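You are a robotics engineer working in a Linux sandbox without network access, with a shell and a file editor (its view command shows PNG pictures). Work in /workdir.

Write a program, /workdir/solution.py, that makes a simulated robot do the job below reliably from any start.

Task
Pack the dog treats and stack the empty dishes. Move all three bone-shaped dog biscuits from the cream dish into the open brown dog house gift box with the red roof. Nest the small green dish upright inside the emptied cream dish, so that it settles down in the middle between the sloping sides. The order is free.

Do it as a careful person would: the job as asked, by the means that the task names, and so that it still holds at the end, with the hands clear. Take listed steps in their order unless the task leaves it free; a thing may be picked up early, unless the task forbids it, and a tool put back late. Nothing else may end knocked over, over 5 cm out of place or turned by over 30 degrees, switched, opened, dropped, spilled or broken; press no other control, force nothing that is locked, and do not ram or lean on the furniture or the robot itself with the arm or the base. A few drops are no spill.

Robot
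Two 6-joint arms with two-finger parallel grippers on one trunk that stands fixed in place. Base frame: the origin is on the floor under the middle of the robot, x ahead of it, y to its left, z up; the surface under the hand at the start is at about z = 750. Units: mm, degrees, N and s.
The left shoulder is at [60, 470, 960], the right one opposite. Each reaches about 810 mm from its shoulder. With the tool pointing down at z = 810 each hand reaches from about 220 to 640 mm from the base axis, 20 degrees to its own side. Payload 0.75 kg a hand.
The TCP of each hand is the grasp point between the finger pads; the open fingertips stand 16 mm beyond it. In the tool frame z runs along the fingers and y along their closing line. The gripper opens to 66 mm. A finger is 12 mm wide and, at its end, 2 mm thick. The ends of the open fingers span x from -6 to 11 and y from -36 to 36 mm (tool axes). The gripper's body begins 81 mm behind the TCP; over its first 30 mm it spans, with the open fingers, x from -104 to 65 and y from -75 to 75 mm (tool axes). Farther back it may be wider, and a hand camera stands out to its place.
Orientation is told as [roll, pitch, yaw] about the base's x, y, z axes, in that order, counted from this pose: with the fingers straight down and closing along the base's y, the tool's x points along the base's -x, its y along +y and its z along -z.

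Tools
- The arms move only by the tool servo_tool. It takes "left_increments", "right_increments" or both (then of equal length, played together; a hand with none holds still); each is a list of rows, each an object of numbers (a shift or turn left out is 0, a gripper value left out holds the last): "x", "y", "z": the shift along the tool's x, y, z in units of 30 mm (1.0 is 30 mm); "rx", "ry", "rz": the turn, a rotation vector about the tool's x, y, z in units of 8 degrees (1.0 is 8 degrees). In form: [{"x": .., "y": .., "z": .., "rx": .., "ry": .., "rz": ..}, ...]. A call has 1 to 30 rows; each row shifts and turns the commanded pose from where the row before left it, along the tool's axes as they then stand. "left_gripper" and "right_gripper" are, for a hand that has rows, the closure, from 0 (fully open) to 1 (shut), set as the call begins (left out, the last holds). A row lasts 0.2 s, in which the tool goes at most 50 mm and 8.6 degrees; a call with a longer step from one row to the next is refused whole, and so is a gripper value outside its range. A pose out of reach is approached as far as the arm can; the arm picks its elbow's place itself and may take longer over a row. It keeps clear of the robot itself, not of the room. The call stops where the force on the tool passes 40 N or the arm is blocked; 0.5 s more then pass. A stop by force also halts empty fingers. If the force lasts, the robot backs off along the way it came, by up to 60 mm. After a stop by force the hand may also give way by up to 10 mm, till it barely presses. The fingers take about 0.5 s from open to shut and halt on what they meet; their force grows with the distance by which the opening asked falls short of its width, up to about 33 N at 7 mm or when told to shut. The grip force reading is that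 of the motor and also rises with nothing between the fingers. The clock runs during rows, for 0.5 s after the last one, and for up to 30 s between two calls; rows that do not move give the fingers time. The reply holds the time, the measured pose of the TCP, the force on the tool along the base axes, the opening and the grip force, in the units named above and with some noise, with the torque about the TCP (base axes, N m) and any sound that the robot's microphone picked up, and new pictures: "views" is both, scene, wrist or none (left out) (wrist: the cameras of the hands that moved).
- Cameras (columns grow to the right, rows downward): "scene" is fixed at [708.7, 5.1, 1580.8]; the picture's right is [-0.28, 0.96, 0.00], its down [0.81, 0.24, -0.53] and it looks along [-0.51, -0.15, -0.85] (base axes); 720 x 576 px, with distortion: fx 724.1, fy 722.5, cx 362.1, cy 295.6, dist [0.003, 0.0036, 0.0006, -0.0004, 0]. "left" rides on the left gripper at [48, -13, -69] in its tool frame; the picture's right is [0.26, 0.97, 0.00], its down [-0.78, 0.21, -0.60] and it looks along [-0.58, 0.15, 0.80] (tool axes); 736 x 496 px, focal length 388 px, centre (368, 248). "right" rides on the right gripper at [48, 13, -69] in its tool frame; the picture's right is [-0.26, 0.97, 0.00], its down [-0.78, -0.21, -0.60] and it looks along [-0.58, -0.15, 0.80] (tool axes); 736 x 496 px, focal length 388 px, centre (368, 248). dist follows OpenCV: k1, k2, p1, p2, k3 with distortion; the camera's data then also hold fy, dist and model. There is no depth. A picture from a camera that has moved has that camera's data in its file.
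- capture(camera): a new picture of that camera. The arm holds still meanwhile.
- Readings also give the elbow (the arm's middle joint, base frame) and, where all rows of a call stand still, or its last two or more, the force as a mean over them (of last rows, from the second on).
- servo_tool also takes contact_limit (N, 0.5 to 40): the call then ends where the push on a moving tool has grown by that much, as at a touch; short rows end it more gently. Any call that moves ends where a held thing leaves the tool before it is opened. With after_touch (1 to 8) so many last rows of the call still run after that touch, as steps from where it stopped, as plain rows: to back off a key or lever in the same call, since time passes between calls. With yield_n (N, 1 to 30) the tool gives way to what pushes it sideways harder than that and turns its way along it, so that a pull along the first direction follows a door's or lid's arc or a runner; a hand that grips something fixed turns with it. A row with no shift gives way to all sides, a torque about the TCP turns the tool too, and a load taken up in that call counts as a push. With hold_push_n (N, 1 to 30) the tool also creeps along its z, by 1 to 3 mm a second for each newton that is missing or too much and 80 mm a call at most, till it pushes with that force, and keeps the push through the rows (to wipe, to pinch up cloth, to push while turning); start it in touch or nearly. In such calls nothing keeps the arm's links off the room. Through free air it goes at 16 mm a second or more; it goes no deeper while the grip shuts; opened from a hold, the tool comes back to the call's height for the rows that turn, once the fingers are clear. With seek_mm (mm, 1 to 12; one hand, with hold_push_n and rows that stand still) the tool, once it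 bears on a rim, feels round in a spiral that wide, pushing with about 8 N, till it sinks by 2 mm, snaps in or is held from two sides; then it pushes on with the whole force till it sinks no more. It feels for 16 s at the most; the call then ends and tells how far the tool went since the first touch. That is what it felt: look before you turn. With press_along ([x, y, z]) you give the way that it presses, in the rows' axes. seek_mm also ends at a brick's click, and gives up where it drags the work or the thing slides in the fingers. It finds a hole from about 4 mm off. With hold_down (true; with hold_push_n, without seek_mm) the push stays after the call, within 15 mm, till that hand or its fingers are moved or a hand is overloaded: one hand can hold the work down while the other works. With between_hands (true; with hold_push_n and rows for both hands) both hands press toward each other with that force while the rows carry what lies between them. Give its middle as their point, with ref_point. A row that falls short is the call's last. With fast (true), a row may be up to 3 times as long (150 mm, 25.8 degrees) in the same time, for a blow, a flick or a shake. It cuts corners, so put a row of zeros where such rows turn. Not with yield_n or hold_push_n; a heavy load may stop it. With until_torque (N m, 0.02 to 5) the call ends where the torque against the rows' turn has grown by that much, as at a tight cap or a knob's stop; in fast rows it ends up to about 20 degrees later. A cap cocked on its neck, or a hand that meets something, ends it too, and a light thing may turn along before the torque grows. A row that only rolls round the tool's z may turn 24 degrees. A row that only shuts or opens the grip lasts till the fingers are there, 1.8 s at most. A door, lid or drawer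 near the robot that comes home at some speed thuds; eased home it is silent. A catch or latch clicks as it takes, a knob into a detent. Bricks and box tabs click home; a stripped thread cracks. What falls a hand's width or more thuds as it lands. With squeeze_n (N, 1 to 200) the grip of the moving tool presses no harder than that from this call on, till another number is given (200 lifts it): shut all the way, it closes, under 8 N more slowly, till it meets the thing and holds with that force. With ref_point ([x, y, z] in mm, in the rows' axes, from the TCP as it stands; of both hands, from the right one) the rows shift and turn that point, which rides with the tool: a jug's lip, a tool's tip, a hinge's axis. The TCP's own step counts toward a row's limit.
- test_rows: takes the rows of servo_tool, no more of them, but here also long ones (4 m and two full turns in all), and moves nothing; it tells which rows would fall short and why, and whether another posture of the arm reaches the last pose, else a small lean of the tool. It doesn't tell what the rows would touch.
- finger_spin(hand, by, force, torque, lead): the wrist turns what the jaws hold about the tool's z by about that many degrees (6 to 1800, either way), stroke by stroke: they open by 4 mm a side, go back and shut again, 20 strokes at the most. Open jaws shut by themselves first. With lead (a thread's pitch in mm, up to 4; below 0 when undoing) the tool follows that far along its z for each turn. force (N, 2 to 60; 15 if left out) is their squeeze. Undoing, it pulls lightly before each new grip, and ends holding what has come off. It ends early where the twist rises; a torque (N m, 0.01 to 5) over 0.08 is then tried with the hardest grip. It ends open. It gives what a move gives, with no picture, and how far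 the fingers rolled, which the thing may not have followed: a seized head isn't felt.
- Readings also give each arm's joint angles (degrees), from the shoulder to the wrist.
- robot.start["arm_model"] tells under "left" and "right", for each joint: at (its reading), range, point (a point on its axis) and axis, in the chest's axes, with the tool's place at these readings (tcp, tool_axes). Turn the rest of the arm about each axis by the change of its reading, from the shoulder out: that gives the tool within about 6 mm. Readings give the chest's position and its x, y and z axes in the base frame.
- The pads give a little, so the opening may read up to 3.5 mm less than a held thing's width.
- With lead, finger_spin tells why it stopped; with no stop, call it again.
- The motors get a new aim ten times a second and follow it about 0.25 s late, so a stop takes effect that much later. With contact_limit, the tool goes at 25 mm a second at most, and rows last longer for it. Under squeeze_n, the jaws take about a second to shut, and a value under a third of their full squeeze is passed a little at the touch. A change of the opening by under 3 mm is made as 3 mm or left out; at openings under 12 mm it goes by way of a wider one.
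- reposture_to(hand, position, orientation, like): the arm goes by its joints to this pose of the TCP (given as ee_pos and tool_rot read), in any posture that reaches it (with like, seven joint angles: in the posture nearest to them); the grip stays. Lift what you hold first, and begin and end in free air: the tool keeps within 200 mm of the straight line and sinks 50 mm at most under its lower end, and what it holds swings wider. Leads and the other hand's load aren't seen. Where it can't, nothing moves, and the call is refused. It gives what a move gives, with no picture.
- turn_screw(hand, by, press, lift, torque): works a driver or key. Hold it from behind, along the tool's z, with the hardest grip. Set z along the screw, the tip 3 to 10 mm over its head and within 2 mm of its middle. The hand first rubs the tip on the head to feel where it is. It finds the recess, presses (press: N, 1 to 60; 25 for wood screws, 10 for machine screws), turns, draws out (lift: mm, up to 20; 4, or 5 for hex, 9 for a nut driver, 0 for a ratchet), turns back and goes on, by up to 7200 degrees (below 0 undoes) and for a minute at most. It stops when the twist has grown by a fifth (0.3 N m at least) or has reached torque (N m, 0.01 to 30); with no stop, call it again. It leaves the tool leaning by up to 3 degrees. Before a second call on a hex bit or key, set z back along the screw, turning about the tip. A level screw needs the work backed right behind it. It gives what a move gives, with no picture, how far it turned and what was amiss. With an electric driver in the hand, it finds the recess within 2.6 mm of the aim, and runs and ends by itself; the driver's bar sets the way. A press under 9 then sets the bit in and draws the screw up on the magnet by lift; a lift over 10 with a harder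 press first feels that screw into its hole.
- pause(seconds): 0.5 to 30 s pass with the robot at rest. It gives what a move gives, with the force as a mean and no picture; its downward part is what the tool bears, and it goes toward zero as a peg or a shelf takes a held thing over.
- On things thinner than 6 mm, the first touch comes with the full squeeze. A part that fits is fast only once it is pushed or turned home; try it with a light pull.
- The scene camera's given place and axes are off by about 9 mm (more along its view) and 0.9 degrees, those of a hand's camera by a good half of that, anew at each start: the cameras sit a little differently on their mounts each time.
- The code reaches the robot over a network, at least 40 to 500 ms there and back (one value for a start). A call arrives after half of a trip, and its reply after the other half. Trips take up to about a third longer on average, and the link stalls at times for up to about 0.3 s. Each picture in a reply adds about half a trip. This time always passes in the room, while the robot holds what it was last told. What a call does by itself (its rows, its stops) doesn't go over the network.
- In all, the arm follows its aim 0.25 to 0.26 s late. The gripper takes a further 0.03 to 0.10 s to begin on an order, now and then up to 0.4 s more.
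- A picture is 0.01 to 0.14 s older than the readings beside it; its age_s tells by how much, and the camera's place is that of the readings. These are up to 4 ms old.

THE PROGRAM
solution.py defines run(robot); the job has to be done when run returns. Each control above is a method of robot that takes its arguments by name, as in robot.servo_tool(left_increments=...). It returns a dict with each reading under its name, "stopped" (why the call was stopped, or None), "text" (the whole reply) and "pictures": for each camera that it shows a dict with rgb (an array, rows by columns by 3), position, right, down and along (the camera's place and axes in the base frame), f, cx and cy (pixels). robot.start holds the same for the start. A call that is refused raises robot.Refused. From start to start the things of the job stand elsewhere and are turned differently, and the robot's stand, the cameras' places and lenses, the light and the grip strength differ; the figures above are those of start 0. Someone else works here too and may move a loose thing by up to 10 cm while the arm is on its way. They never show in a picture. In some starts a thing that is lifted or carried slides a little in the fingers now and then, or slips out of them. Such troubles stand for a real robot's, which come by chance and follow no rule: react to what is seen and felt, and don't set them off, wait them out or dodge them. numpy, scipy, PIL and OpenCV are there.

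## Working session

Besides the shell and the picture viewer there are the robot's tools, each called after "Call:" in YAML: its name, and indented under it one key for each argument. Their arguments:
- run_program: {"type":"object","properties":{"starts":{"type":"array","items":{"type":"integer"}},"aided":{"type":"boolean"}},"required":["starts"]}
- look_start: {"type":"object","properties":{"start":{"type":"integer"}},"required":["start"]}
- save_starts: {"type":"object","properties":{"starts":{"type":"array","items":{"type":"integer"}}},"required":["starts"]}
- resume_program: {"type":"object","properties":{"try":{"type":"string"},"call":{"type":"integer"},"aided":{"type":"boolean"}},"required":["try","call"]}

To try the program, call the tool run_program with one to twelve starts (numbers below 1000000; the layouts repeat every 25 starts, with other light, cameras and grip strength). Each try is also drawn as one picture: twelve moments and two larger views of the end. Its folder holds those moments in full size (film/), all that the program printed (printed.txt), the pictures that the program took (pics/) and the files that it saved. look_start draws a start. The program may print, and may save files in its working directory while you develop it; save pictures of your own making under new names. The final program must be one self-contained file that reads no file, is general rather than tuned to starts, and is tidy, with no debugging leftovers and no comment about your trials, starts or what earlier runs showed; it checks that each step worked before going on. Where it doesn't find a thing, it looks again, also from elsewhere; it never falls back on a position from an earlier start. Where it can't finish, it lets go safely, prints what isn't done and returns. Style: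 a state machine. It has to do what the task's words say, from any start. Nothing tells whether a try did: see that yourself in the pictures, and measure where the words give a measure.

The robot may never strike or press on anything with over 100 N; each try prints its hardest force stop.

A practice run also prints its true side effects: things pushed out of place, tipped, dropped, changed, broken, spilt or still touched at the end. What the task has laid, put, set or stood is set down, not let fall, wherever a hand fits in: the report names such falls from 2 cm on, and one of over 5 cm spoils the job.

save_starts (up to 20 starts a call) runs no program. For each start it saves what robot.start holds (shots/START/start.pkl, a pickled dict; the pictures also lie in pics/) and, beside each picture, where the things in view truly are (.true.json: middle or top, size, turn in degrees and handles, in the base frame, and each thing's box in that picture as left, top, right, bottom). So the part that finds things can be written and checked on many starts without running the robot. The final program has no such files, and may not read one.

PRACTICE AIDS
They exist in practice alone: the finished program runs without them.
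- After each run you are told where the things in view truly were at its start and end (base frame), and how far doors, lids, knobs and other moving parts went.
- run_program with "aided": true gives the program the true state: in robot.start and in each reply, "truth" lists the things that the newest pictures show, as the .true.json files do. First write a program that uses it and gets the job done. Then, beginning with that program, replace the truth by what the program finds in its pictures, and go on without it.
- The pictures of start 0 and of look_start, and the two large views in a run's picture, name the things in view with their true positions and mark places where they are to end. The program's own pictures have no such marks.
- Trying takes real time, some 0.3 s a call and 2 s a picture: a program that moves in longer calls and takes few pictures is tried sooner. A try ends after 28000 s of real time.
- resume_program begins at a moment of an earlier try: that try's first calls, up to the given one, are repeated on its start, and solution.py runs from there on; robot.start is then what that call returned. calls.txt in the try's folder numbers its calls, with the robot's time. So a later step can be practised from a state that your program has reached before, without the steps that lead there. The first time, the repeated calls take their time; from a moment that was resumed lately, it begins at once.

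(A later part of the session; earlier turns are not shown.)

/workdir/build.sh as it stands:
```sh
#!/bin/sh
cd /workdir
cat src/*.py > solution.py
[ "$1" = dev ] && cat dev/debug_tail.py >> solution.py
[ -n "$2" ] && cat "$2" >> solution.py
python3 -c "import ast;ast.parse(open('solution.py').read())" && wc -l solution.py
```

```bash
cd /workdir && ./build.sh dev && awk '/## take_dish/{f=1} f' runs/013_start120/log.txt | cut -c1-170 | head -34; grep -B12 -A1 "no longer" runs/013_start117/log.txt | cut -c1-200
```

```text
1697 solution.py
## take_dish
[49] t=144 r to [ 329.1 -230.3  788.8] err [-0.3  0.7 -0.2] rot 0.3 q [ 53.  24. 117. -30.  47.  37.] F [3. 6. 6.] op 23.5 0.0
[50] t=145 r to [ 331.8 -233.5  778.7] err [0.6 0.6 0.2] rot 0.4 q [ 53.  26. 117. -31.  45.  38.] F [2. 5. 5.] op 23.5 0.1
   truth {'bead dish': [(360.0, -268.0, 766.0, 117.0, 2)]}
   truth {'bead dish': [(361.0, -268.0, 794.0, 117.0, 2)]}
[52] t=149 r to [ 332.2 -233.2  802.5] err [ 1.6 -0.1  3.2] rot 0.4 q [ 52.  22. 117. -29.  49.  35.] F [ -2.  -2. -10.] op 2.0 32.5
      again x1 GREEN [ 357.8 -268.8  779.4] d [-0.1  0.9  1.7] yaw 0.2 tilt 1.6 sup 0.87 shown 0.52
      load True [  3.5 -29.6  40.4] z [ -0.6 -20.4 -53.6] depth 16.7
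## carry_dish
   truth {'bead dish': [(356.0, -127.0, 787.0, 139.0, 2)]}
[53] t=153 r to [ 318.2 -100.9  803.3] err [-0.5 -2.8 -3.3] rot 0.5 q [ 64.  33.  97. -27.  53.  22.] F [ -7. -16.   2.] op 2.0 33.4
      again x1 GREEN [ 351.2 -127.5  774.2] d [-1.6  0.5  0.6] yaw 21.7 tilt 1.5 sup 0.96 shown 0.51
      load True [  3.9 -28.2  39.3] z [ -1.3 -20.4 -53.5] depth 17.3
## centre_dish
   truth {'bead dish': [(356.0, -2.0, 796.0, 158.0, 1)]}
[54] t=158 r to [310.2   9.7 817.8] err [ 1.8 -1.4 -2.8] rot 0.5 q [ 69.  43.  73. -23.  60.   3.] F [ -6. -20.   2.] op 1.8 32.5
      again x1 GREEN [352.8  -3.4 783.1] d [ 2.   0.1 -5. ] yaw 40.1 tilt 0.6 sup 0.93 shown 0.53
      load True [  3.5 -28.3  44.7] z [ -1.4 -20.5 -53.5] depth 12.3
      again x1 CREAM [348.2   4.6 752.6] d [-0.9  6.5  2.6] yaw 0.2 tilt 0.3 sup 0.96 shown 0.32
   truth {'bead dish': [(353.0, 6.0, 801.0, 158.0, 1)]}
[55] t=160 r to [308.9  16.8 822.7] err [-0.3 -1.1 -2.6] rot 0.5 q [ 70.  44.  71. -23.  62.   3.] F [ -7. -21.   2.] op 1.8 32.6
      again x1 GREEN [350.    4.2 788. ] d [ 0.6 -0.  -0.3] yaw 40.2 tilt 0.3 sup 0.92 shown 0.53
      load True [  3.4 -28.7  45.2] z [ -1.4 -20.3 -53.6] depth 11.9
      again x1 CREAM [348.1   4.8 751. ] d [-1.8 -0.6  1. ] yaw -0.6 tilt 0.1 sup 0.98 shown 0.29
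## set_dish
   truth {'bead dish': [(352.0, 5.0, 777.0, 158.0, 1)]}
[56] t=162 r to [307.3  16.3 797.2] err [ 0.7 -1.2 -1. ] rot 0.6 q [ 70.  46.  72. -23.  59.   4.] F [1. 2. 5.] op 1.8 32.6
   truth {'bead dish': [(353.0, 7.0, 772.0, 158.0, 2)]}
[57] t=163 r to [307.3  16.3 787.2] err [1.2 0.4 3.4] rot 0.6 q [ 70.  47.  72. -24.  58.   5.] F [ 3. 12. 11.] op 1.8 33.2
   truth {'bead dish': [(354.0, 7.0, 772.0, 158.0, 0)]}
   truth {'bead dish': [(353.0, 7.0, 772.0, 158.0, 0)], 'treat dis': [(351.0, 6.0, 766.0, -89.0, 0)]}
[59] t=167 r to [292.2  18.9 832.5] err [ 0.3 -2.  -5.4] rot 0.7 q [ 72.  42.  72. -24.  62.   4.] F [-1. -4. -8.] op 9.6 0.1
## check_dishes
[60] t=170 r to [ 349.4  -78.  1025.7] err [-3.  -0.7  1.4] rot 0.2 q [ 62.  19.  73. -21.  81. -13.] F [ 9. 19.  3.] op 9.6 0.1
[35] t=102 l to [ 340.  450. 1060.] err [-1.   0.2  4.8] rot 1.4 q [ -7. -17. 107.   4.  87.  -7.] F [13. -2.  4.] op 43.5 0.0
[36] t=108 r to [430.   -5.1 925.7] err [ 0.2  0.7 -0.3] rot 0.6 q [52. 38. 61. -1. 62. 23.] F [-14. -20.  -2.] op 66.0 0.0
      found BOX [503.   22.5 744.2]  yaw 32.0 tilt 2.3 sup 0.99 shown 1.00
      level: skew [-1.9 -1.3  0. ] rise 2.8 -> [510.3  22.  750. ]
[37] t=113 r to [363.3 -44.5 912.3] err [2.1 0.9 2.5] rot 0.5 q [ 54.  38.  61.   2.  82. -64.] F [3. 2. 3.] op 66.0 0.1
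      found CREAM [359.3  -6.6 751.2]  yaw 2.0 tilt 0.7 sup 0.84 shown 1.00
      found BISCUIT [336.6   1.5 760.1]  yaw 87.5 tilt 0.1 sup 1.00 shown 1.00
   plan cost 6 at [334.2   1.3 774.3] lean 6 opening 50 standoffs [45]
   truth {'dog biscu': [(356.0, -4.0, 761.0, -90.0, 0), (524.0, 23.0, 755.0, 30.0, 0), (520.0, 26.0, 764.0, 35.0, 0)]}
[38] t=119 r to [338.6   1.1 819.1] err [ 2.6 -0.4  3.8] rot 0.3 q [  57.   52.   54.    7.   79. -122.] F [4. 5. 5.] op 50.0 0.0
      again x1 CREAM [353.9  -5.1 752.5] d [-5.3  0.7  2.5] yaw -0.2 tilt 1.3 sup 1.00 shown 0.35
      found BISCUIT [358.8 -11.3 763.5]  yaw 84.9 tilt 0.0 sup 1.00 shown 0.93
!! Setback: the biscuit is no longer where it was
## recover
```

Call:
run_program:
  starts: [124,102,200,201,203,206,210,212,213,215,219,222]
  aided: true

```text
start 124: the program ran to its end; ended at 283 s after 99 calls; force stops 0; side effects: none; picture: runs/014_start124/film.png
truly, at the start (base frame, mm): dog biscuit middle [278.0, -46.0, 761.0], turned -87.0 degrees; dog house gift box middle [544.0, -48.0, 794.0], turned 50.0 degrees; dog biscuit middle [300.0, -50.0, 761.0], turned -94.0 degrees; dog biscuit middle [322.0, -54.0, 761.0], turned -88.0 degrees; bead dish middle [353.0, -310.0, 765.0], turned 88.0 degrees; treat dish middle [300.0, -50.0, 766.0], turned -90.0 degrees; gift box roof middle [528.0, -34.0, 850.0], turned to 200.0 degrees (shut 0.0, open 200.0); stamping platform lid middle [495.0, 190.0, 764.0], turned to -0.3 degrees (shut 0.0, open 180.0); stamping platform middle [499.0, 190.0, 759.0], turned -90.0 degrees; woof word stamp middle [515.0, 185.0, 760.0], turned 90.0 degrees; small acrylic block middle [536.0, -370.0, 762.0], turned -85.0 degrees; white card scrap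 middle [533.0, -239.0, 750.0], its own corners [[491.0, -185.0, 750.0], [491.0, -293.0, 750.0], [575.0, -294.0, 750.0], [575.0, -186.0, 750.0]], 100% lying open; kraft card offcut middle [675.0, 110.0, 750.0], its own corners [[681.0, 150.0, 750.0], [638.0, 95.0, 750.0], [669.0, 70.0, 750.0], [712.0, 125.0, 750.0]], 100% lying open; dog stamp middle [622.0, -351.0, 769.0], turned -90.0 degrees; cream card middle [440.0, 380.0, 750.0], its own corners [[399.0, 430.0, 750.0], [407.0, 325.0, 750.0], [481.0, 330.0, 750.0], [473.0, 435.0, 750.0]], 100% lying open; large acrylic block middle [623.0, -353.0, 758.0], turned 90.0 degrees
truly, at the end (base frame, mm): dog house gift box middle [545.0, -48.0, 794.0], turned 50.0 degrees; bead dish middle [300.0, -34.0, 772.0], turned 80.0 degrees; treat dish middle [300.0, -35.0, 766.0], turned -92.0 degrees; kraft card middle [450.0, 510.0, 750.0], its own corners [[418.0, 566.0, 750.0], [409.0, 461.0, 750.0], [482.0, 454.0, 750.0], [491.0, 559.0, 750.0]], 100% lying open; cream card middle [440.0, 380.0, 750.0], its own corners [[399.0, 430.0, 750.0], [407.0, 325.0, 750.0], [481.0, 330.0, 750.0], [473.0, 435.0, 750.0]], 100% lying open; small acrylic block middle [536.0, -370.0, 762.0], turned -85.0 degrees; stamp scrubbing pad middle [470.0, -660.0, 757.0], turned -90.0 degrees; blue card blank middle [600.0, 460.0, 750.0], its own corners [[522.0, 562.0, 750.0], [530.0, 352.0, 750.0], [678.0, 358.0, 750.0], [670.0, 568.0, 750.0]], 100% lying open; black ink pad middle [630.0, -453.0, 760.0], turned -109.0 degrees; dog stamp middle [622.0, -351.0, 769.0], turned -90.0 degrees; white card scrap middle [533.0, -239.0, 750.0], its own corners [[491.0, -185.0, 750.0], [491.0, -293.0, 750.0], [575.0, -294.0, 750.0], [575.0, -186.0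, 750.0]], 100% lying open; black ink pad lid middle [630.0, -453.0, 755.0], turned -109.0 degrees; large acrylic block middle [623.0, -353.0, 758.0], turned 90.0 degrees; stamping platform lid middle [495.0, 190.0, 764.0], turned to -0.3 degrees (shut 0.0, open 180.0); stamping platform middle [499.0, 190.0, 759.0], turned -90.0 degrees; woof word stamp middle [515.0, 185.0, 760.0], turned 90.0 degrees
truly, parts that move: gift box roof turns from 0 (shut) to 200 (open) degrees: 200 at the start, 200 to 200 on the way, 200 at the end; stamping platform lid turns from 0 (shut) to 180 (open) degrees: -0.3 at the start, -0.3 to -0.3 on the way, -0.3 at the end
[30] Setback: the biscuit is no longer where it was
[71] Setback: the green dish has slid too far in the fingers
[81] Setback: the green dish has slid too far in the fingers
[99] Done: the biscuits are in the box and the green dish is nested in the cream dish.
calls 99 real s 492 cpu s 33

start 102: the program ran to its end; ended at 210 s after 77 calls; force stops 0; side effects: none; picture: runs/014_start102/film.png
truly, at the start (base frame, mm): dog biscuit middle [328.0, -46.0, 761.0], turned -87.0 degrees; dog house gift box middle [531.0, -37.0, 794.0], turned -136.0 degrees; dog biscuit middle [350.0, -50.0, 761.0], turned -94.0 degrees; dog biscuit middle [372.0, -54.0, 761.0], turned -88.0 degrees; bead dish middle [343.0, -317.0, 765.0], turned 76.0 degrees; treat dish middle [350.0, -50.0, 766.0], turned -90.0 degrees; gift box roof middle [546.0, -53.0, 850.0], turned to 200.0 degrees (shut 0.0, open 200.0); white card scrap middle [583.0, -239.0, 750.0], its own corners [[541.0, -185.0, 750.0], [541.0, -293.0, 750.0], [625.0, -294.0, 750.0], [625.0, -186.0, 750.0]], 100% lying open; stamping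 platform lid middle [545.0, 190.0, 764.0], turned to -0.3 degrees (shut 0.0, open 180.0); small acrylic block middle [586.0, -370.0, 762.0], turned -85.0 degrees; stamping platform middle [549.0, 190.0, 759.0], turned -90.0 degrees; woof word stamp middle [565.0, 185.0, 760.0], turned 90.0 degrees
truly, at the end (base frame, mm): dog biscuit middle [546.0, -26.0, 759.0], turned 57.0 degrees; dog house gift box middle [531.0, -37.0, 794.0], turned -136.0 degrees; dog biscuit middle [525.0, -19.0, 755.0], turned 41.0 degrees; dog biscuit middle [518.0, -20.0, 764.0], turned 45.0 degrees; bead dish middle [347.0, -40.0, 772.0], turned 78.0 degrees; treat dish middle [348.0, -42.0, 766.0], turned -88.0 degrees; cream card middle [490.0, 380.0, 750.0], its own corners [[449.0, 430.0, 750.0], [457.0, 325.0, 750.0], [531.0, 330.0, 750.0], [523.0, 435.0, 750.0]], 100% lying open; kraft card middle [500.0, 510.0, 750.0], its own corners [[468.0, 566.0, 750.0], [459.0, 461.0, 750.0], [532.0, 454.0, 750.0], [541.0, 559.0, 750.0]], 100% lying open; stamp scrubbing pad middle [520.0, -660.0, 757.0], turned -90.0 degrees; blue card blank middle [650.0, 460.0, 750.0], its own corners [[572.0, 562.0, 750.0], [580.0, 352.0, 750.0], [728.0, 358.0, 750.0], [720.0, 568.0, 750.0]], 100% lying open; white card scrap middle [583.0, -239.0, 750.0], its own corners [[541.0, -185.0, 750.0], [541.0, -293.0, 750.0], [625.0, -294.0, 750.0], [625.0, -186.0, 750.0]], 100% lying open
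truly, parts that move: gift box roof turns from 0 (shut) to 200 (open) degrees: 200 at the start, 200 to 200 on the way, 200 at the end; stamping platform lid turns from 0 (shut) to 180 (open) degrees: -0.3 at the start, -0.3 to -0.3 on the way, -0.3 at the end
[77] Done: the biscuits are in the box and the green dish is nested in the cream dish.
calls 77 real s 419 cpu s 21

start 200: the program ran to its end; ended at 195 s after 59 calls; force stops 0; side effects: none; picture: runs/014_start200/film.png
truly, at the start (base frame, mm): dog biscuit middle [278.0, 4.0, 761.0], turned -87.0 degrees; dog house gift box middle [491.0, -55.0, 794.0], turned 12.0 degrees; dog biscuit middle [300.0, 0.0, 761.0], turned -94.0 degrees; dog biscuit middle [322.0, -4.0, 761.0], turned -88.0 degrees; bead dish middle [321.0, -293.0, 765.0], turned -139.0 degrees; treat dish middle [300.0, 0.0, 766.0], turned -90.0 degrees; gift box roof middle [487.0, -34.0, 850.0], turned to 200.0 degrees (shut 0.0, open 200.0); stamping platform lid middle [495.0, 240.0, 764.0], turned to -0.3 degrees (shut 0.0, open 180.0); stamping platform middle [499.0, 240.0, 759.0], turned -90.0 degrees; woof word stamp middle [515.0, 235.0, 760.0], turned 90.0 degrees; white card scrap middle [533.0, -190.0, 750.0], its own corners [[491.0, -135.0, 750.0], [491.0, -243.0, 750.0], [575.0, -244.0, 750.0], [575.0, -136.0, 750.0]], 100% lying open; small acrylic block middle [536.0, -320.0, 762.0], turned -85.0 degrees; kraft card offcut middle [675.0, 160.0, 750.0], its own corners [[681.0, 200.0, 750.0], [638.0, 145.0, 750.0], [669.0, 120.0, 750.0], [712.0, 175.0, 750.0]], 100% lying open
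truly, at the end (base frame, mm): dog house gift box middle [491.0, -55.0, 794.0], turned 12.0 degrees; dog biscuit middle [497.0, -70.0, 773.0], turned -165.0 degrees; bead dish middle [303.0, -2.0, 772.0], turned -172.0 degrees; treat dish middle [301.0, -1.0, 766.0], turned -92.0 degrees; cream card middle [440.0, 430.0, 750.0], its own corners [[400.0, 480.0, 750.0], [407.0, 375.0, 750.0], [481.0, 380.0, 750.0], [473.0, 485.0, 750.0]], 100% lying open; kraft card middle [450.0, 560.0, 750.0], its own corners [[418.0, 615.0, 750.0], [409.0, 511.0, 750.0], [482.0, 504.0, 750.0], [492.0, 609.0, 750.0]], 100% lying open; stamp scrubbing pad middle [470.0, -610.0, 757.0], turned -90.0 degrees; small acrylic block middle [536.0, -320.0, 762.0], turned -85.0 degrees; stamping platform lid middle [495.0, 240.0, 764.0], turned to -0.3 degrees (shut 0.0, open 180.0); stamping platform middle [499.0, 240.0, 759.0], turned -90.0 degrees; woof word stamp middle [515.0, 235.0, 760.0], turned 90.0 degrees; blue card blank middle [600.0, 510.0, 750.0], its own corners [[523.0, 612.0, 750.0], [530.0, 402.0, 750.0], [678.0, 408.0, 750.0], [670.0, 617.0, 750.0]], 100% lying open; black ink pad middle [629.0, -404.0, 760.0], turned -109.0 degrees; black ink pad lid middle [629.0, -404.0, 755.0], turned -109.0 degrees; dog stamp middle [622.0, -302.0, 769.0], turned -90.0 degrees; stamp case lid middle [619.0, -615.0, 766.0], turned to -0.0 degrees (shut 0.0, open 178.0)
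truly, parts that move: gift box roof turns from 0 (shut) to 200 (open) degrees: 200 at the start, 200 to 200 on the way, 200 at the end; stamping platform lid turns from 0 (shut) to 180 (open) degrees: -0.3 at the start, -0.3 to -0.3 on the way, -0.3 at the end; stamp case lid turns from 0 (shut) to 178 (open) degrees: -0 at the start, -0 to -0 on the way, -0 at the end
[59] Done: the biscuits are in the box and the green dish is nested in the cream dish.
calls 59 real s 362 cpu s 19

start 201: the program ran to its end; ended at 176 s after 59 calls; force stops 0; side effects: none; picture: runs/014_start201/film.png
truly, at the start (base frame, mm): dog biscuit middle [378.0, -46.0, 761.0], turned -87.0 degrees; dog house gift box middle [542.0, -132.0, 794.0], turned 157.0 degrees; dog biscuit middle [400.0, -50.0, 761.0], turned -94.0 degrees; dog biscuit middle [422.0, -54.0, 761.0], turned -88.0 degrees; bead dish middle [458.0, -255.0, 765.0], turned -87.0 degrees; treat dish middle [400.0, -50.0, 766.0], turned -90.0 degrees; gift box roof middle [533.0, -152.0, 850.0], turned to 200.0 degrees (shut 0.0, open 200.0); white card scrap middle [633.0, -239.0, 750.0], its own corners [[591.0, -185.0, 750.0], [591.0, -293.0, 750.0], [675.0, -294.0, 750.0], [675.0, -186.0, 750.0]], 100% lying open; small acrylic block middle [636.0, -370.0, 762.0], turned -85.0 degrees
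truly, at the end (base frame, mm): dog biscuit middle [550.0, -114.0, 755.0], turned -25.0 degrees; dog house gift box middle [542.0, -132.0, 794.0], turned 157.0 degrees; dog biscuit middle [545.0, -110.0, 764.0], turned 155.0 degrees; dog biscuit middle [542.0, -112.0, 773.0], turned 162.0 degrees; bead dish middle [403.0, -50.0, 772.0], turned -101.0 degrees; treat dish middle [401.0, -50.0, 766.0], turned -88.0 degrees; kraft card middle [550.0, 510.0, 750.0], its own corners [[518.0, 566.0, 750.0], [509.0, 461.0, 750.0], [582.0, 454.0, 750.0], [591.0, 559.0, 750.0]], 100% lying open; gift box roof middle [533.0, -152.0, 850.0], turned to 200.0 degrees (shut 0.0, open 200.0); small acrylic block middle [636.0, -370.0, 762.0], turned -85.0 degrees; stamp scrubbing pad middle [570.0, -660.0, 757.0], turned -90.0 degrees
truly, parts that move: gift box roof turns from 0 (shut) to 200 (open) degrees: 200 at the start, 200 to 200 on the way, 200 at the end; stamping platform lid turns from 0 (shut) to 180 (open) degrees: -0.3 at the start, -0.3 to -0.3 on the way, -0.3 at the end
[59] Done: the biscuits are in the box and the green dish is nested in the cream dish.
calls 59 real s 362 cpu s 18

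start 203: the program ran to its end; ended at 185 s after 63 calls; force stops 0; side effects: none; picture: runs/014_start203/film.png
truly, at the start (base frame, mm): dog biscuit middle [378.0, 4.0, 761.0], turned -87.0 degrees; dog house gift box middle [568.0, 10.0, 794.0], turned -15.0 degrees; dog biscuit middle [400.0, 0.0, 761.0], turned -94.0 degrees; dog biscuit middle [422.0, -4.0, 761.0], turned -88.0 degrees; bead dish middle [395.0, -257.0, 765.0], turned 100.0 degrees; treat dish middle [400.0, 0.0, 766.0], turned -90.0 degrees; gift box roof middle [573.0, 31.0, 850.0], turned to 200.0 degrees (shut 0.0, open 200.0); white card scrap middle [633.0, -189.0, 750.0], its own corners [[591.0, -135.0, 750.0], [591.0, -243.0, 750.0], [675.0, -244.0, 750.0], [675.0, -136.0, 750.0]], 100% lying open; small acrylic block middle [636.0, -320.0, 762.0], turned -85.0 degrees
truly, at the end (base frame, mm): dog biscuit middle [566.0, -6.0, 755.0], turned 166.0 degrees; dog house gift box middle [567.0, 7.0, 794.0], turned -16.0 degrees; dog biscuit middle [567.0, -4.0, 764.0], turned 164.0 degrees; dog biscuit middle [558.0, -20.0, 759.0], turned 166.0 degrees; bead dish middle [398.0, 12.0, 772.0], turned 136.0 degrees; treat dish middle [402.0, 11.0, 766.0], turned -90.0 degrees; cream card middle [540.0, 430.0, 750.0], its own corners [[499.0, 480.0, 750.0], [507.0, 375.0, 750.0], [581.0, 380.0, 750.0], [573.0, 485.0, 750.0]], 100% lying open; kraft card middle [550.0, 560.0, 750.0], its own corners [[518.0, 616.0, 750.0], [509.0, 511.0, 750.0], [582.0, 504.0, 750.0], [591.0, 609.0, 750.0]], 100% lying open; stamp scrubbing pad middle [570.0, -610.0, 757.0], turned -90.0 degrees; small acrylic block middle [636.0, -320.0, 762.0], turned -85.0 degrees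; stamping platform lid middle [595.0, 240.0, 764.0], turned to -0.3 degrees (shut 0.0, open 180.0)
truly, parts that move: gift box roof turns from 0 (shut) to 200 (open) degrees: 200 at the start, 200 to 200 on the way, 200 at the end; stamping platform lid turns from 0 (shut) to 180 (open) degrees: -0.3 at the start, -0.3 to -0.3 on the way, -0.3 at the end
[63] Done: the biscuits are in the box and the green dish is nested in the cream dish.
calls 63 real s 354 cpu s 17

start 206: the program ran to its end; ended at 196 s after 64 calls; force stops 0; side effects: none; picture: runs/014_start206/film.png
truly, at the start (base frame, mm): dog biscuit middle [328.0, -46.0, 761.0], turned -87.0 degrees; dog house gift box middle [658.0, -72.0, 794.0], turned 86.0 degrees; dog biscuit middle [350.0, -50.0, 761.0], turned -94.0 degrees; dog biscuit middle [372.0, -54.0, 761.0], turned -88.0 degrees; bead dish middle [290.0, -254.0, 765.0], turned 22.0 degrees; treat dish middle [350.0, -50.0, 766.0], turned -90.0 degrees; small acrylic block middle [586.0, -370.0, 762.0], turned -85.0 degrees; stamping platform lid middle [545.0, 190.0, 764.0], turned to -0.3 degrees (shut 0.0, open 180.0); white card scrap middle [583.0, -239.0, 750.0], its own corners [[541.0, -185.0, 750.0], [541.0, -293.0, 750.0], [625.0, -294.0, 750.0], [625.0, -186.0, 750.0]], 100% lying open; gift box roof middle [636.0, -70.0, 850.0], turned to 200.0 degrees (shut 0.0, open 200.0); stamping platform middle [549.0, 190.0, 759.0], turned -90.0 degrees; woof word stamp middle [565.0, 185.0, 760.0], turned 90.0 degrees; dog stamp middle [672.0, -351.0, 769.0], turned -90.0 degrees; large acrylic block middle [673.0, -353.0, 758.0], turned 90.0 degrees; black ink pad middle [680.0, -453.0, 760.0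], turned -109.0 degrees; black ink pad lid middle [680.0, -453.0, 755.0], turned -109.0 degrees
truly, at the end (base frame, mm): dog biscuit middle [674.0, -87.0, 755.0], turned -118.0 degrees; dog house gift box middle [658.0, -71.0, 794.0], turned 86.0 degrees; dog biscuit middle [661.0, -52.0, 755.0], turned 132.0 degrees; dog biscuit middle [681.0, -77.0, 764.0], turned 74.0 degrees; bead dish middle [354.0, -58.0, 772.0], turned 18.0 degrees; treat dish middle [350.0, -57.0, 766.0], turned -88.0 degrees; cream card middle [490.0, 380.0, 750.0], its own corners [[449.0, 430.0, 750.0], [457.0, 325.0, 750.0], [531.0, 330.0, 750.0], [523.0, 435.0, 750.0]], 100% lying open; kraft card middle [500.0, 510.0, 750.0], its own corners [[468.0, 566.0, 750.0], [459.0, 461.0, 750.0], [532.0, 454.0, 750.0], [541.0, 559.0, 750.0]], 100% lying open; small acrylic block middle [586.0, -370.0, 762.0], turned -85.0 degrees; stamp scrubbing pad middle [520.0, -660.0, 757.0], turned -90.0 degrees; blue card blank middle [650.0, 460.0, 750.0], its own corners [[572.0, 562.0, 750.0], [580.0, 352.0, 750.0], [728.0, 358.0, 750.0], [720.0, 568.0, 750.0]], 100% lying open; white card scrap middle [583.0, -239.0, 750.0], its own corners [[541.0, -185.0, 750.0], [541.0, -293.0, 750.0], [625.0, -294.0, 750.0], [625.0, -186.0, 750.0]], 100% lying open
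truly, parts that move: stamping platform lid turns from 0 (shut) to 180 (open) degrees: -0.3 at the start, -0.3 to -0.3 on the way, -0.3 at the end; gift box roof turns from 0 (shut) to 200 (open) degrees: 200 at the start, 200 to 200 on the way, 200 at the end
[46] Setback: the green dish is no longer where it was
[64] Done: the biscuits are in the box and the green dish is nested in the cream dish.
calls 64 real s 396 cpu s 20

start 210: the program ran to its end; ended at 236 s after 75 calls; force stops 0; side effects: none; picture: runs/014_start210/film.png
truly, at the start (base frame, mm): dog biscuit middle [328.0, 54.0, 761.0], turned -87.0 degrees; dog house gift box middle [537.0, 77.0, 794.0], turned 24.0 degrees; dog biscuit middle [350.0, 50.0, 761.0], turned -94.0 degrees; dog biscuit middle [372.0, 46.0, 761.0], turned -88.0 degrees; bead dish middle [337.0, -154.0, 765.0], turned -143.0 degrees; treat dish middle [350.0, 50.0, 766.0], turned -90.0 degrees; gift box roof middle [528.0, 97.0, 850.0], turned to 200.0 degrees (shut 0.0, open 200.0); stamping platform lid middle [545.0, 290.0, 764.0], turned to -0.3 degrees (shut 0.0, open 180.0); stamping platform middle [549.0, 290.0, 759.0], turned -90.0 degrees; woof word stamp middle [565.0, 285.0, 760.0], turned 90.0 degrees; white card scrap middle [583.0, -139.0, 750.0], its own corners [[541.0, -85.0, 750.0], [541.0, -193.0, 750.0], [625.0, -194.0, 750.0], [625.0, -86.0, 750.0]], 100% lying open
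truly, at the end (base frame, mm): dog house gift box middle [536.0, 77.0, 794.0], turned 24.0 degrees; dog biscuit middle [549.0, 60.0, 773.0], turned 20.0 degrees; bead dish middle [349.0, 37.0, 772.0], turned -95.0 degrees; treat dish middle [346.0, 35.0, 766.0], turned -86.0 degrees; cream card middle [490.0, 480.0, 750.0], its own corners [[449.0, 530.0, 750.0], [457.0, 425.0, 750.0], [531.0, 430.0, 750.0], [523.0, 535.0, 750.0]], 100% lying open; stamp scrubbing pad middle [520.0, -560.0, 757.0], turned -90.0 degrees; stamping platform lid middle [545.0, 290.0, 764.0], turned to -0.3 degrees (shut 0.0, open 180.0); stamping platform middle [549.0, 290.0, 759.0], turned -90.0 degrees; woof word stamp middle [565.0, 285.0, 760.0], turned 90.0 degrees; small acrylic block middle [586.0, -270.0, 762.0], turned -85.0 degrees; bowl stamp middle [644.0, -565.0, 756.0], turned -90.0 degrees
truly, parts that move: gift box roof turns from 0 (shut) to 200 (open) degrees: 200 at the start, 200 to 200 on the way, 200 at the end; stamping platform lid turns from 0 (shut) to 180 (open) degrees: -0.3 at the start, -0.3 to -0.3 on the way, -0.3 at the end
[75] Done: the biscuits are in the box and the green dish is nested in the cream dish.
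calls 75 real s 424 cpu s 22

start 212: the program ran to its end; ended at 197 s after 63 calls; force stops 0; side effects: none; picture: runs/014_start212/film.png
truly, at the start (base frame, mm): dog biscuit middle [278.0, -46.0, 761.0], turned -87.0 degrees; dog house gift box middle [430.0, -22.0, 794.0], turned -48.0 degrees; dog biscuit middle [300.0, -50.0, 761.0], turned -94.0 degrees; dog biscuit middle [322.0, -54.0, 761.0], turned -88.0 degrees; bead dish middle [322.0, -188.0, 765.0], turned -12.0 degrees; treat dish middle [300.0, -50.0, 766.0], turned -90.0 degrees; gift box roof middle [445.0, -7.0, 850.0], turned to 200.0 degrees (shut 0.0, open 200.0); stamping platform lid middle [495.0, 190.0, 764.0], turned to -0.3 degrees (shut 0.0, open 180.0); white card scrap middle [533.0, -239.0, 750.0], its own corners [[491.0, -185.0, 750.0], [491.0, -293.0, 750.0], [575.0, -294.0, 750.0], [575.0, -186.0, 750.0]], 100% lying open; stamping platform middle [499.0, 190.0, 759.0], turned -90.0 degrees; woof word stamp middle [515.0, 185.0, 760.0], turned 90.0 degrees; small acrylic block middle [536.0, -370.0, 762.0], turned -85.0 degrees; dog stamp middle [622.0, -351.0, 769.0], turned -90.0 degrees; large acrylic block middle [623.0, -353.0, 758.0], turned 90.0 degrees; cream card middle [440.0, 380.0, 750.0], its own corners [[399.0, 430.0, 750.0], [407.0, 325.0, 750.0], [481.0, 330.0, 750.0], [473.0, 435.0, 750.0]], 100% lying open; kraft card offcut middle [675.0, 110.0, 750.0], its own corners [[681.0, 150.0, 750.0], [638.0, 95.0, 750.0], [669.0, 70.0, 750.0], [712.0, 125.0, 750.0]], 100% lying open
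truly, at the end (base frame, mm): dog house gift box middle [430.0, -22.0, 794.0], turned -48.0 degrees; dog biscuit middle [412.0, -35.0, 773.0], turned 132.0 degrees; bead dish middle [302.0, -41.0, 772.0], turned -36.0 degrees; treat dish middle [301.0, -39.0, 766.0], turned -90.0 degrees; cream card middle [440.0, 380.0, 750.0], its own corners [[399.0, 430.0, 750.0], [407.0, 325.0, 750.0], [481.0, 330.0, 750.0], [473.0, 435.0, 750.0]], 100% lying open; small acrylic block middle [536.0, -370.0, 762.0], turned -85.0 degrees; stamp scrubbing pad middle [470.0, -660.0, 757.0], turned -90.0 degrees; black ink pad middle [630.0, -453.0, 760.0], turned -109.0 degrees; stamping platform lid middle [495.0, 190.0, 764.0], turned to -0.3 degrees (shut 0.0, open 180.0); white card scrap middle [533.0, -239.0, 750.0], its own corners [[491.0, -185.0, 750.0], [491.0, -293.0, 750.0], [575.0, -294.0, 750.0], [575.0, -186.0, 750.0]], 100% lying open; black ink pad lid middle [630.0, -453.0, 755.0], turned -109.0 degrees; stamping platform middle [499.0, 190.0, 759.0], turned -90.0 degrees; woof word stamp middle [515.0, 185.0, 760.0], turned 90.0 degrees
truly, parts that move: gift box roof turns from 0 (shut) to 200 (open) degrees: 200 at the start, 200 to 200 on the way, 200 at the end; stamping platform lid turns from 0 (shut) to 180 (open) degrees: -0.3 at the start, -0.3 to -0.3 on the way, -0.3 at the end
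[63] Done: the biscuits are in the box and the green dish is nested in the cream dish.
calls 63 real s 379 cpu s 20

start 213: the program ran to its end; ended at 302 s after 109 calls; force stops 0; side effects: none; picture: runs/014_start213/film.png
truly, at the start (base frame, mm): dog biscuit middle [378.0, 4.0, 761.0], turned -87.0 degrees; dog house gift box middle [570.0, 8.0, 794.0], turned -104.0 degrees; dog biscuit middle [400.0, 0.0, 761.0], turned -94.0 degrees; dog biscuit middle [422.0, -4.0, 761.0], turned -88.0 degrees; bead dish middle [401.0, -260.0, 765.0], turned 34.0 degrees; treat dish middle [400.0, 0.0, 766.0], turned -90.0 degrees; gift box roof middle [591.0, 3.0, 850.0], turned to 200.0 degrees (shut 0.0, open 200.0); stamping platform lid middle [595.0, 240.0, 764.0], turned to -0.3 degrees (shut 0.0, open 180.0); stamping platform middle [599.0, 240.0, 759.0], turned -90.0 degrees; woof word stamp middle [615.0, 235.0, 760.0], turned 90.0 degrees; white card scrap middle [633.0, -189.0, 750.0], its own corners [[591.0, -135.0, 750.0], [591.0, -243.0, 750.0], [675.0, -244.0, 750.0], [675.0, -136.0, 750.0]], 100% lying open
truly, at the end (base frame, mm): dog house gift box middle [570.0, 8.0, 794.0], turned -104.0 degrees; dog biscuit middle [551.0, 12.0, 773.0], turned -102.0 degrees; bead dish middle [401.0, -13.0, 772.0], turned 103.0 degrees; treat dish middle [402.0, -13.0, 766.0], turned -90.0 degrees; cream card middle [540.0, 430.0, 750.0], its own corners [[499.0, 480.0, 750.0], [507.0, 375.0, 750.0], [581.0, 380.0, 750.0], [573.0, 485.0, 750.0]], 100% lying open; kraft card middle [550.0, 560.0, 750.0], its own corners [[518.0, 616.0, 750.0], [509.0, 511.0, 750.0], [582.0, 504.0, 750.0], [591.0, 609.0, 750.0]], 100% lying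 open; stamp scrubbing pad middle [570.0, -610.0, 757.0], turned -90.0 degrees; small acrylic block middle [636.0, -320.0, 762.0], turned -85.0 degrees; stamping platform lid middle [595.0, 240.0, 764.0], turned to -0.3 degrees (shut 0.0, open 180.0)
truly, parts that move: gift box roof turns from 0 (shut) to 200 (open) degrees: 200 at the start, 200 to 200 on the way, 200 at the end; stamping platform lid turns from 0 (shut) to 180 (open) degrees: -0.3 at the start, -0.3 to -0.3 on the way, -0.3 at the end
[55] Setback: the cream dish is no longer where it was
[71] Setback: the cream dish is no longer where it was
[86] Setback: the cream dish is no longer where it was
[109] Done: the biscuits are in the box and the green dish is nested in the cream dish.
calls 109 real s 576 cpu s 33

start 215: the program ran to its end; ended at 287 s after 104 calls; force stops 0; side effects: none; picture: runs/014_start215/film.png
truly, at the start (base frame, mm): dog biscuit middle [328.0, 54.0, 761.0], turned -87.0 degrees; dog house gift box middle [617.0, 139.0, 794.0], turned 97.0 degrees; dog biscuit middle [350.0, 50.0, 761.0], turned -94.0 degrees; dog biscuit middle [372.0, 46.0, 761.0], turned -88.0 degrees; bead dish middle [402.0, -112.0, 765.0], turned -15.0 degrees; treat dish middle [350.0, 50.0, 766.0], turned -90.0 degrees; white card scrap middle [583.0, -139.0, 750.0], its own corners [[541.0, -85.0, 750.0], [541.0, -193.0, 750.0], [625.0, -194.0, 750.0], [625.0, -86.0, 750.0]], 100% lying open; gift box roof middle [595.0, 136.0, 850.0], turned to 200.0 degrees (shut 0.0, open 200.0); small acrylic block middle [586.0, -270.0, 762.0], turned -85.0 degrees
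truly, at the end (base frame, mm): dog house gift box middle [616.0, 139.0, 794.0], turned 98.0 degrees; bead dish middle [346.0, 52.0, 772.0], turned -10.0 degrees; treat dish middle [344.0, 50.0, 766.0], turned -88.0 degrees; stamp scrubbing pad middle [520.0, -560.0, 757.0], turned -90.0 degrees; stamping platform lid middle [545.0, 290.0, 764.0], turned to -0.3 degrees (shut 0.0, open 180.0); stamping platform middle [549.0, 290.0, 759.0], turned -90.0 degrees; small acrylic block middle [586.0, -270.0, 762.0], turned -85.0 degrees
truly, parts that move: gift box roof turns from 0 (shut) to 200 (open) degrees: 200 at the start, 200 to 200 on the way, 200 at the end; stamping platform lid turns from 0 (shut) to 180 (open) degrees: -0.3 at the start, -0.3 to -0.3 on the way, -0.3 at the end
[51] Setback: the cream dish is no longer where it was
[104] Done: the biscuits are in the box and the green dish is nested in the cream dish.
calls 104 real s 537 cpu s 30

start 219: the program ran to its end; ended at 184 s after 59 calls; force stops 0; side effects: none; picture: runs/014_start219/film.png
truly, at the start (base frame, mm): dog biscuit middle [328.0, 4.0, 761.0], turned -87.0 degrees; dog house gift box middle [489.0, 11.0, 794.0], turned -165.0 degrees; dog biscuit middle [350.0, 0.0, 761.0], turned -94.0 degrees; dog biscuit middle [372.0, -4.0, 761.0], turned -88.0 degrees; bead dish middle [310.0, -150.0, 765.0], turned -67.0 degrees; treat dish middle [350.0, 0.0, 766.0], turned -90.0 degrees; gift box roof middle [494.0, -10.0, 850.0], turned to 200.0 degrees (shut 0.0, open 200.0); stamping platform lid middle [545.0, 240.0, 764.0], turned to -0.3 degrees (shut 0.0, open 180.0); white card scrap middle [583.0, -189.0, 750.0], its own corners [[541.0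, -135.0, 750.0], [541.0, -243.0, 750.0], [625.0, -244.0, 750.0], [625.0, -136.0, 750.0]], 100% lying open; stamping platform middle [549.0, 240.0, 759.0], turned -90.0 degrees; woof word stamp middle [565.0, 235.0, 760.0], turned 90.0 degrees
truly, at the end (base frame, mm): dog biscuit middle [487.0, 21.0, 755.0], turned -4.0 degrees; dog house gift box middle [489.0, 11.0, 794.0], turned -165.0 degrees; dog biscuit middle [486.0, 36.0, 761.0], turned 14.0 degrees; dog biscuit middle [497.0, -1.0, 759.0], turned 13.0 degrees; bead dish middle [353.0, -15.0, 772.0], turned -46.0 degrees; treat dish middle [352.0, -10.0, 766.0], turned -89.0 degrees; cream card middle [490.0, 430.0, 750.0], its own corners [[449.0, 480.0, 750.0], [457.0, 375.0, 750.0], [531.0, 380.0, 750.0], [523.0, 485.0, 750.0]], 100% lying open; stamp scrubbing pad middle [520.0, -610.0, 757.0], turned -90.0 degrees; small acrylic block middle [586.0, -320.0, 762.0], turned -85.0 degrees; stamping platform lid middle [545.0, 240.0, 764.0], turned to -0.3 degrees (shut 0.0, open 180.0); stamping platform middle [549.0, 240.0, 759.0], turned -90.0 degrees
truly, parts that move: gift box roof turns from 0 (shut) to 200 (open) degrees: 200 at the start, 200 to 200 on the way, 200 at the end; stamping platform lid turns from 0 (shut) to 180 (open) degrees: -0.3 at the start, -0.3 to -0.3 on the way, -0.3 at the end
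[59] Done: the biscuits are in the box and the green dish is nested in the cream dish.
calls 59 real s 365 cpu s 17

start 222: the program ran to its end; ended at 169 s after 59 calls; force stops 0; side effects: none; picture: runs/014_start222/film.png
truly, at the start (base frame, mm): dog biscuit middle [328.0, 54.0, 761.0], turned -87.0 degrees; dog house gift box middle [580.0, 118.0, 794.0], turned 23.0 degrees; dog biscuit middle [350.0, 50.0, 761.0], turned -94.0 degrees; dog biscuit middle [372.0, 46.0, 761.0], turned -88.0 degrees; bead dish middle [329.0, -162.0, 765.0], turned 95.0 degrees; treat dish middle [350.0, 50.0, 766.0], turned -90.0 degrees; gift box roof middle [571.0, 138.0, 850.0], turned to 200.0 degrees (shut 0.0, open 200.0); stamping platform lid middle [545.0, 290.0, 764.0], turned to -0.3 degrees (shut 0.0, open 180.0); stamping platform middle [549.0, 290.0, 759.0], turned -90.0 degrees; woof word stamp middle [565.0, 285.0, 760.0], turned 90.0 degrees; cream card middle [490.0, 480.0, 750.0], its own corners [[449.0, 530.0, 750.0], [457.0, 425.0, 750.0], [531.0, 430.0, 750.0], [523.0, 535.0, 750.0]], 100% lying open; white card scrap middle [583.0, -139.0, 750.0], its own corners [[541.0, -85.0, 750.0], [541.0, -193.0, 750.0], [625.0, -194.0, 750.0], [625.0, -86.0, 750.0]], 100% lying open; small acrylic block middle [586.0, -270.0, 762.0], turned -85.0 degrees; kraft card offcut middle [725.0, 210.0, 750.0], its own corners [[731.0, 250.0, 750.0], [688.0, 195.0, 750.0], [719.0, 170.0, 750.0], [762.0, 225.0, 750.0]], 100% lying open; dog stamp middle [672.0, -251.0, 769.0], turned -90.0 degrees
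truly, at the end (base frame, mm): dog house gift box middle [580.0, 118.0, 794.0], turned 23.0 degrees; bead dish middle [347.0, 37.0, 772.0], turned -177.0 degrees; treat dish middle [349.0, 37.0, 766.0], turned -92.0 degrees; cream card middle [490.0, 480.0, 750.0], its own corners [[449.0, 530.0, 750.0], [457.0, 425.0, 750.0], [531.0, 430.0, 750.0], [523.0, 535.0, 750.0]], 100% lying open; stamp scrubbing pad middle [520.0, -560.0, 757.0], turned -90.0 degrees; stamping platform lid middle [545.0, 290.0, 764.0], turned to -0.3 degrees (shut 0.0, open 180.0); stamping platform middle [549.0, 290.0, 759.0], turned -90.0 degrees; woof word stamp middle [565.0, 285.0, 760.0], turned 90.0 degrees; small acrylic block middle [586.0, -270.0, 762.0], turned -85.0 degrees; gift box roof middle [571.0, 138.0, 850.0], turned to 200.0 degrees (shut 0.0, open 200.0)
truly, parts that move: gift box roof turns from 0 (shut) to 200 (open) degrees: 200 at the start, 200 to 200 on the way, 200 at the end; stamping platform lid turns from 0 (shut) to 180 (open) degrees: -0.3 at the start, -0.3 to -0.3 on the way, -0.3 at the end
[59] Done: the biscuits are in the box and the green dish is nested in the cream dish.
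calls 59 real s 344 cpu s 16
```

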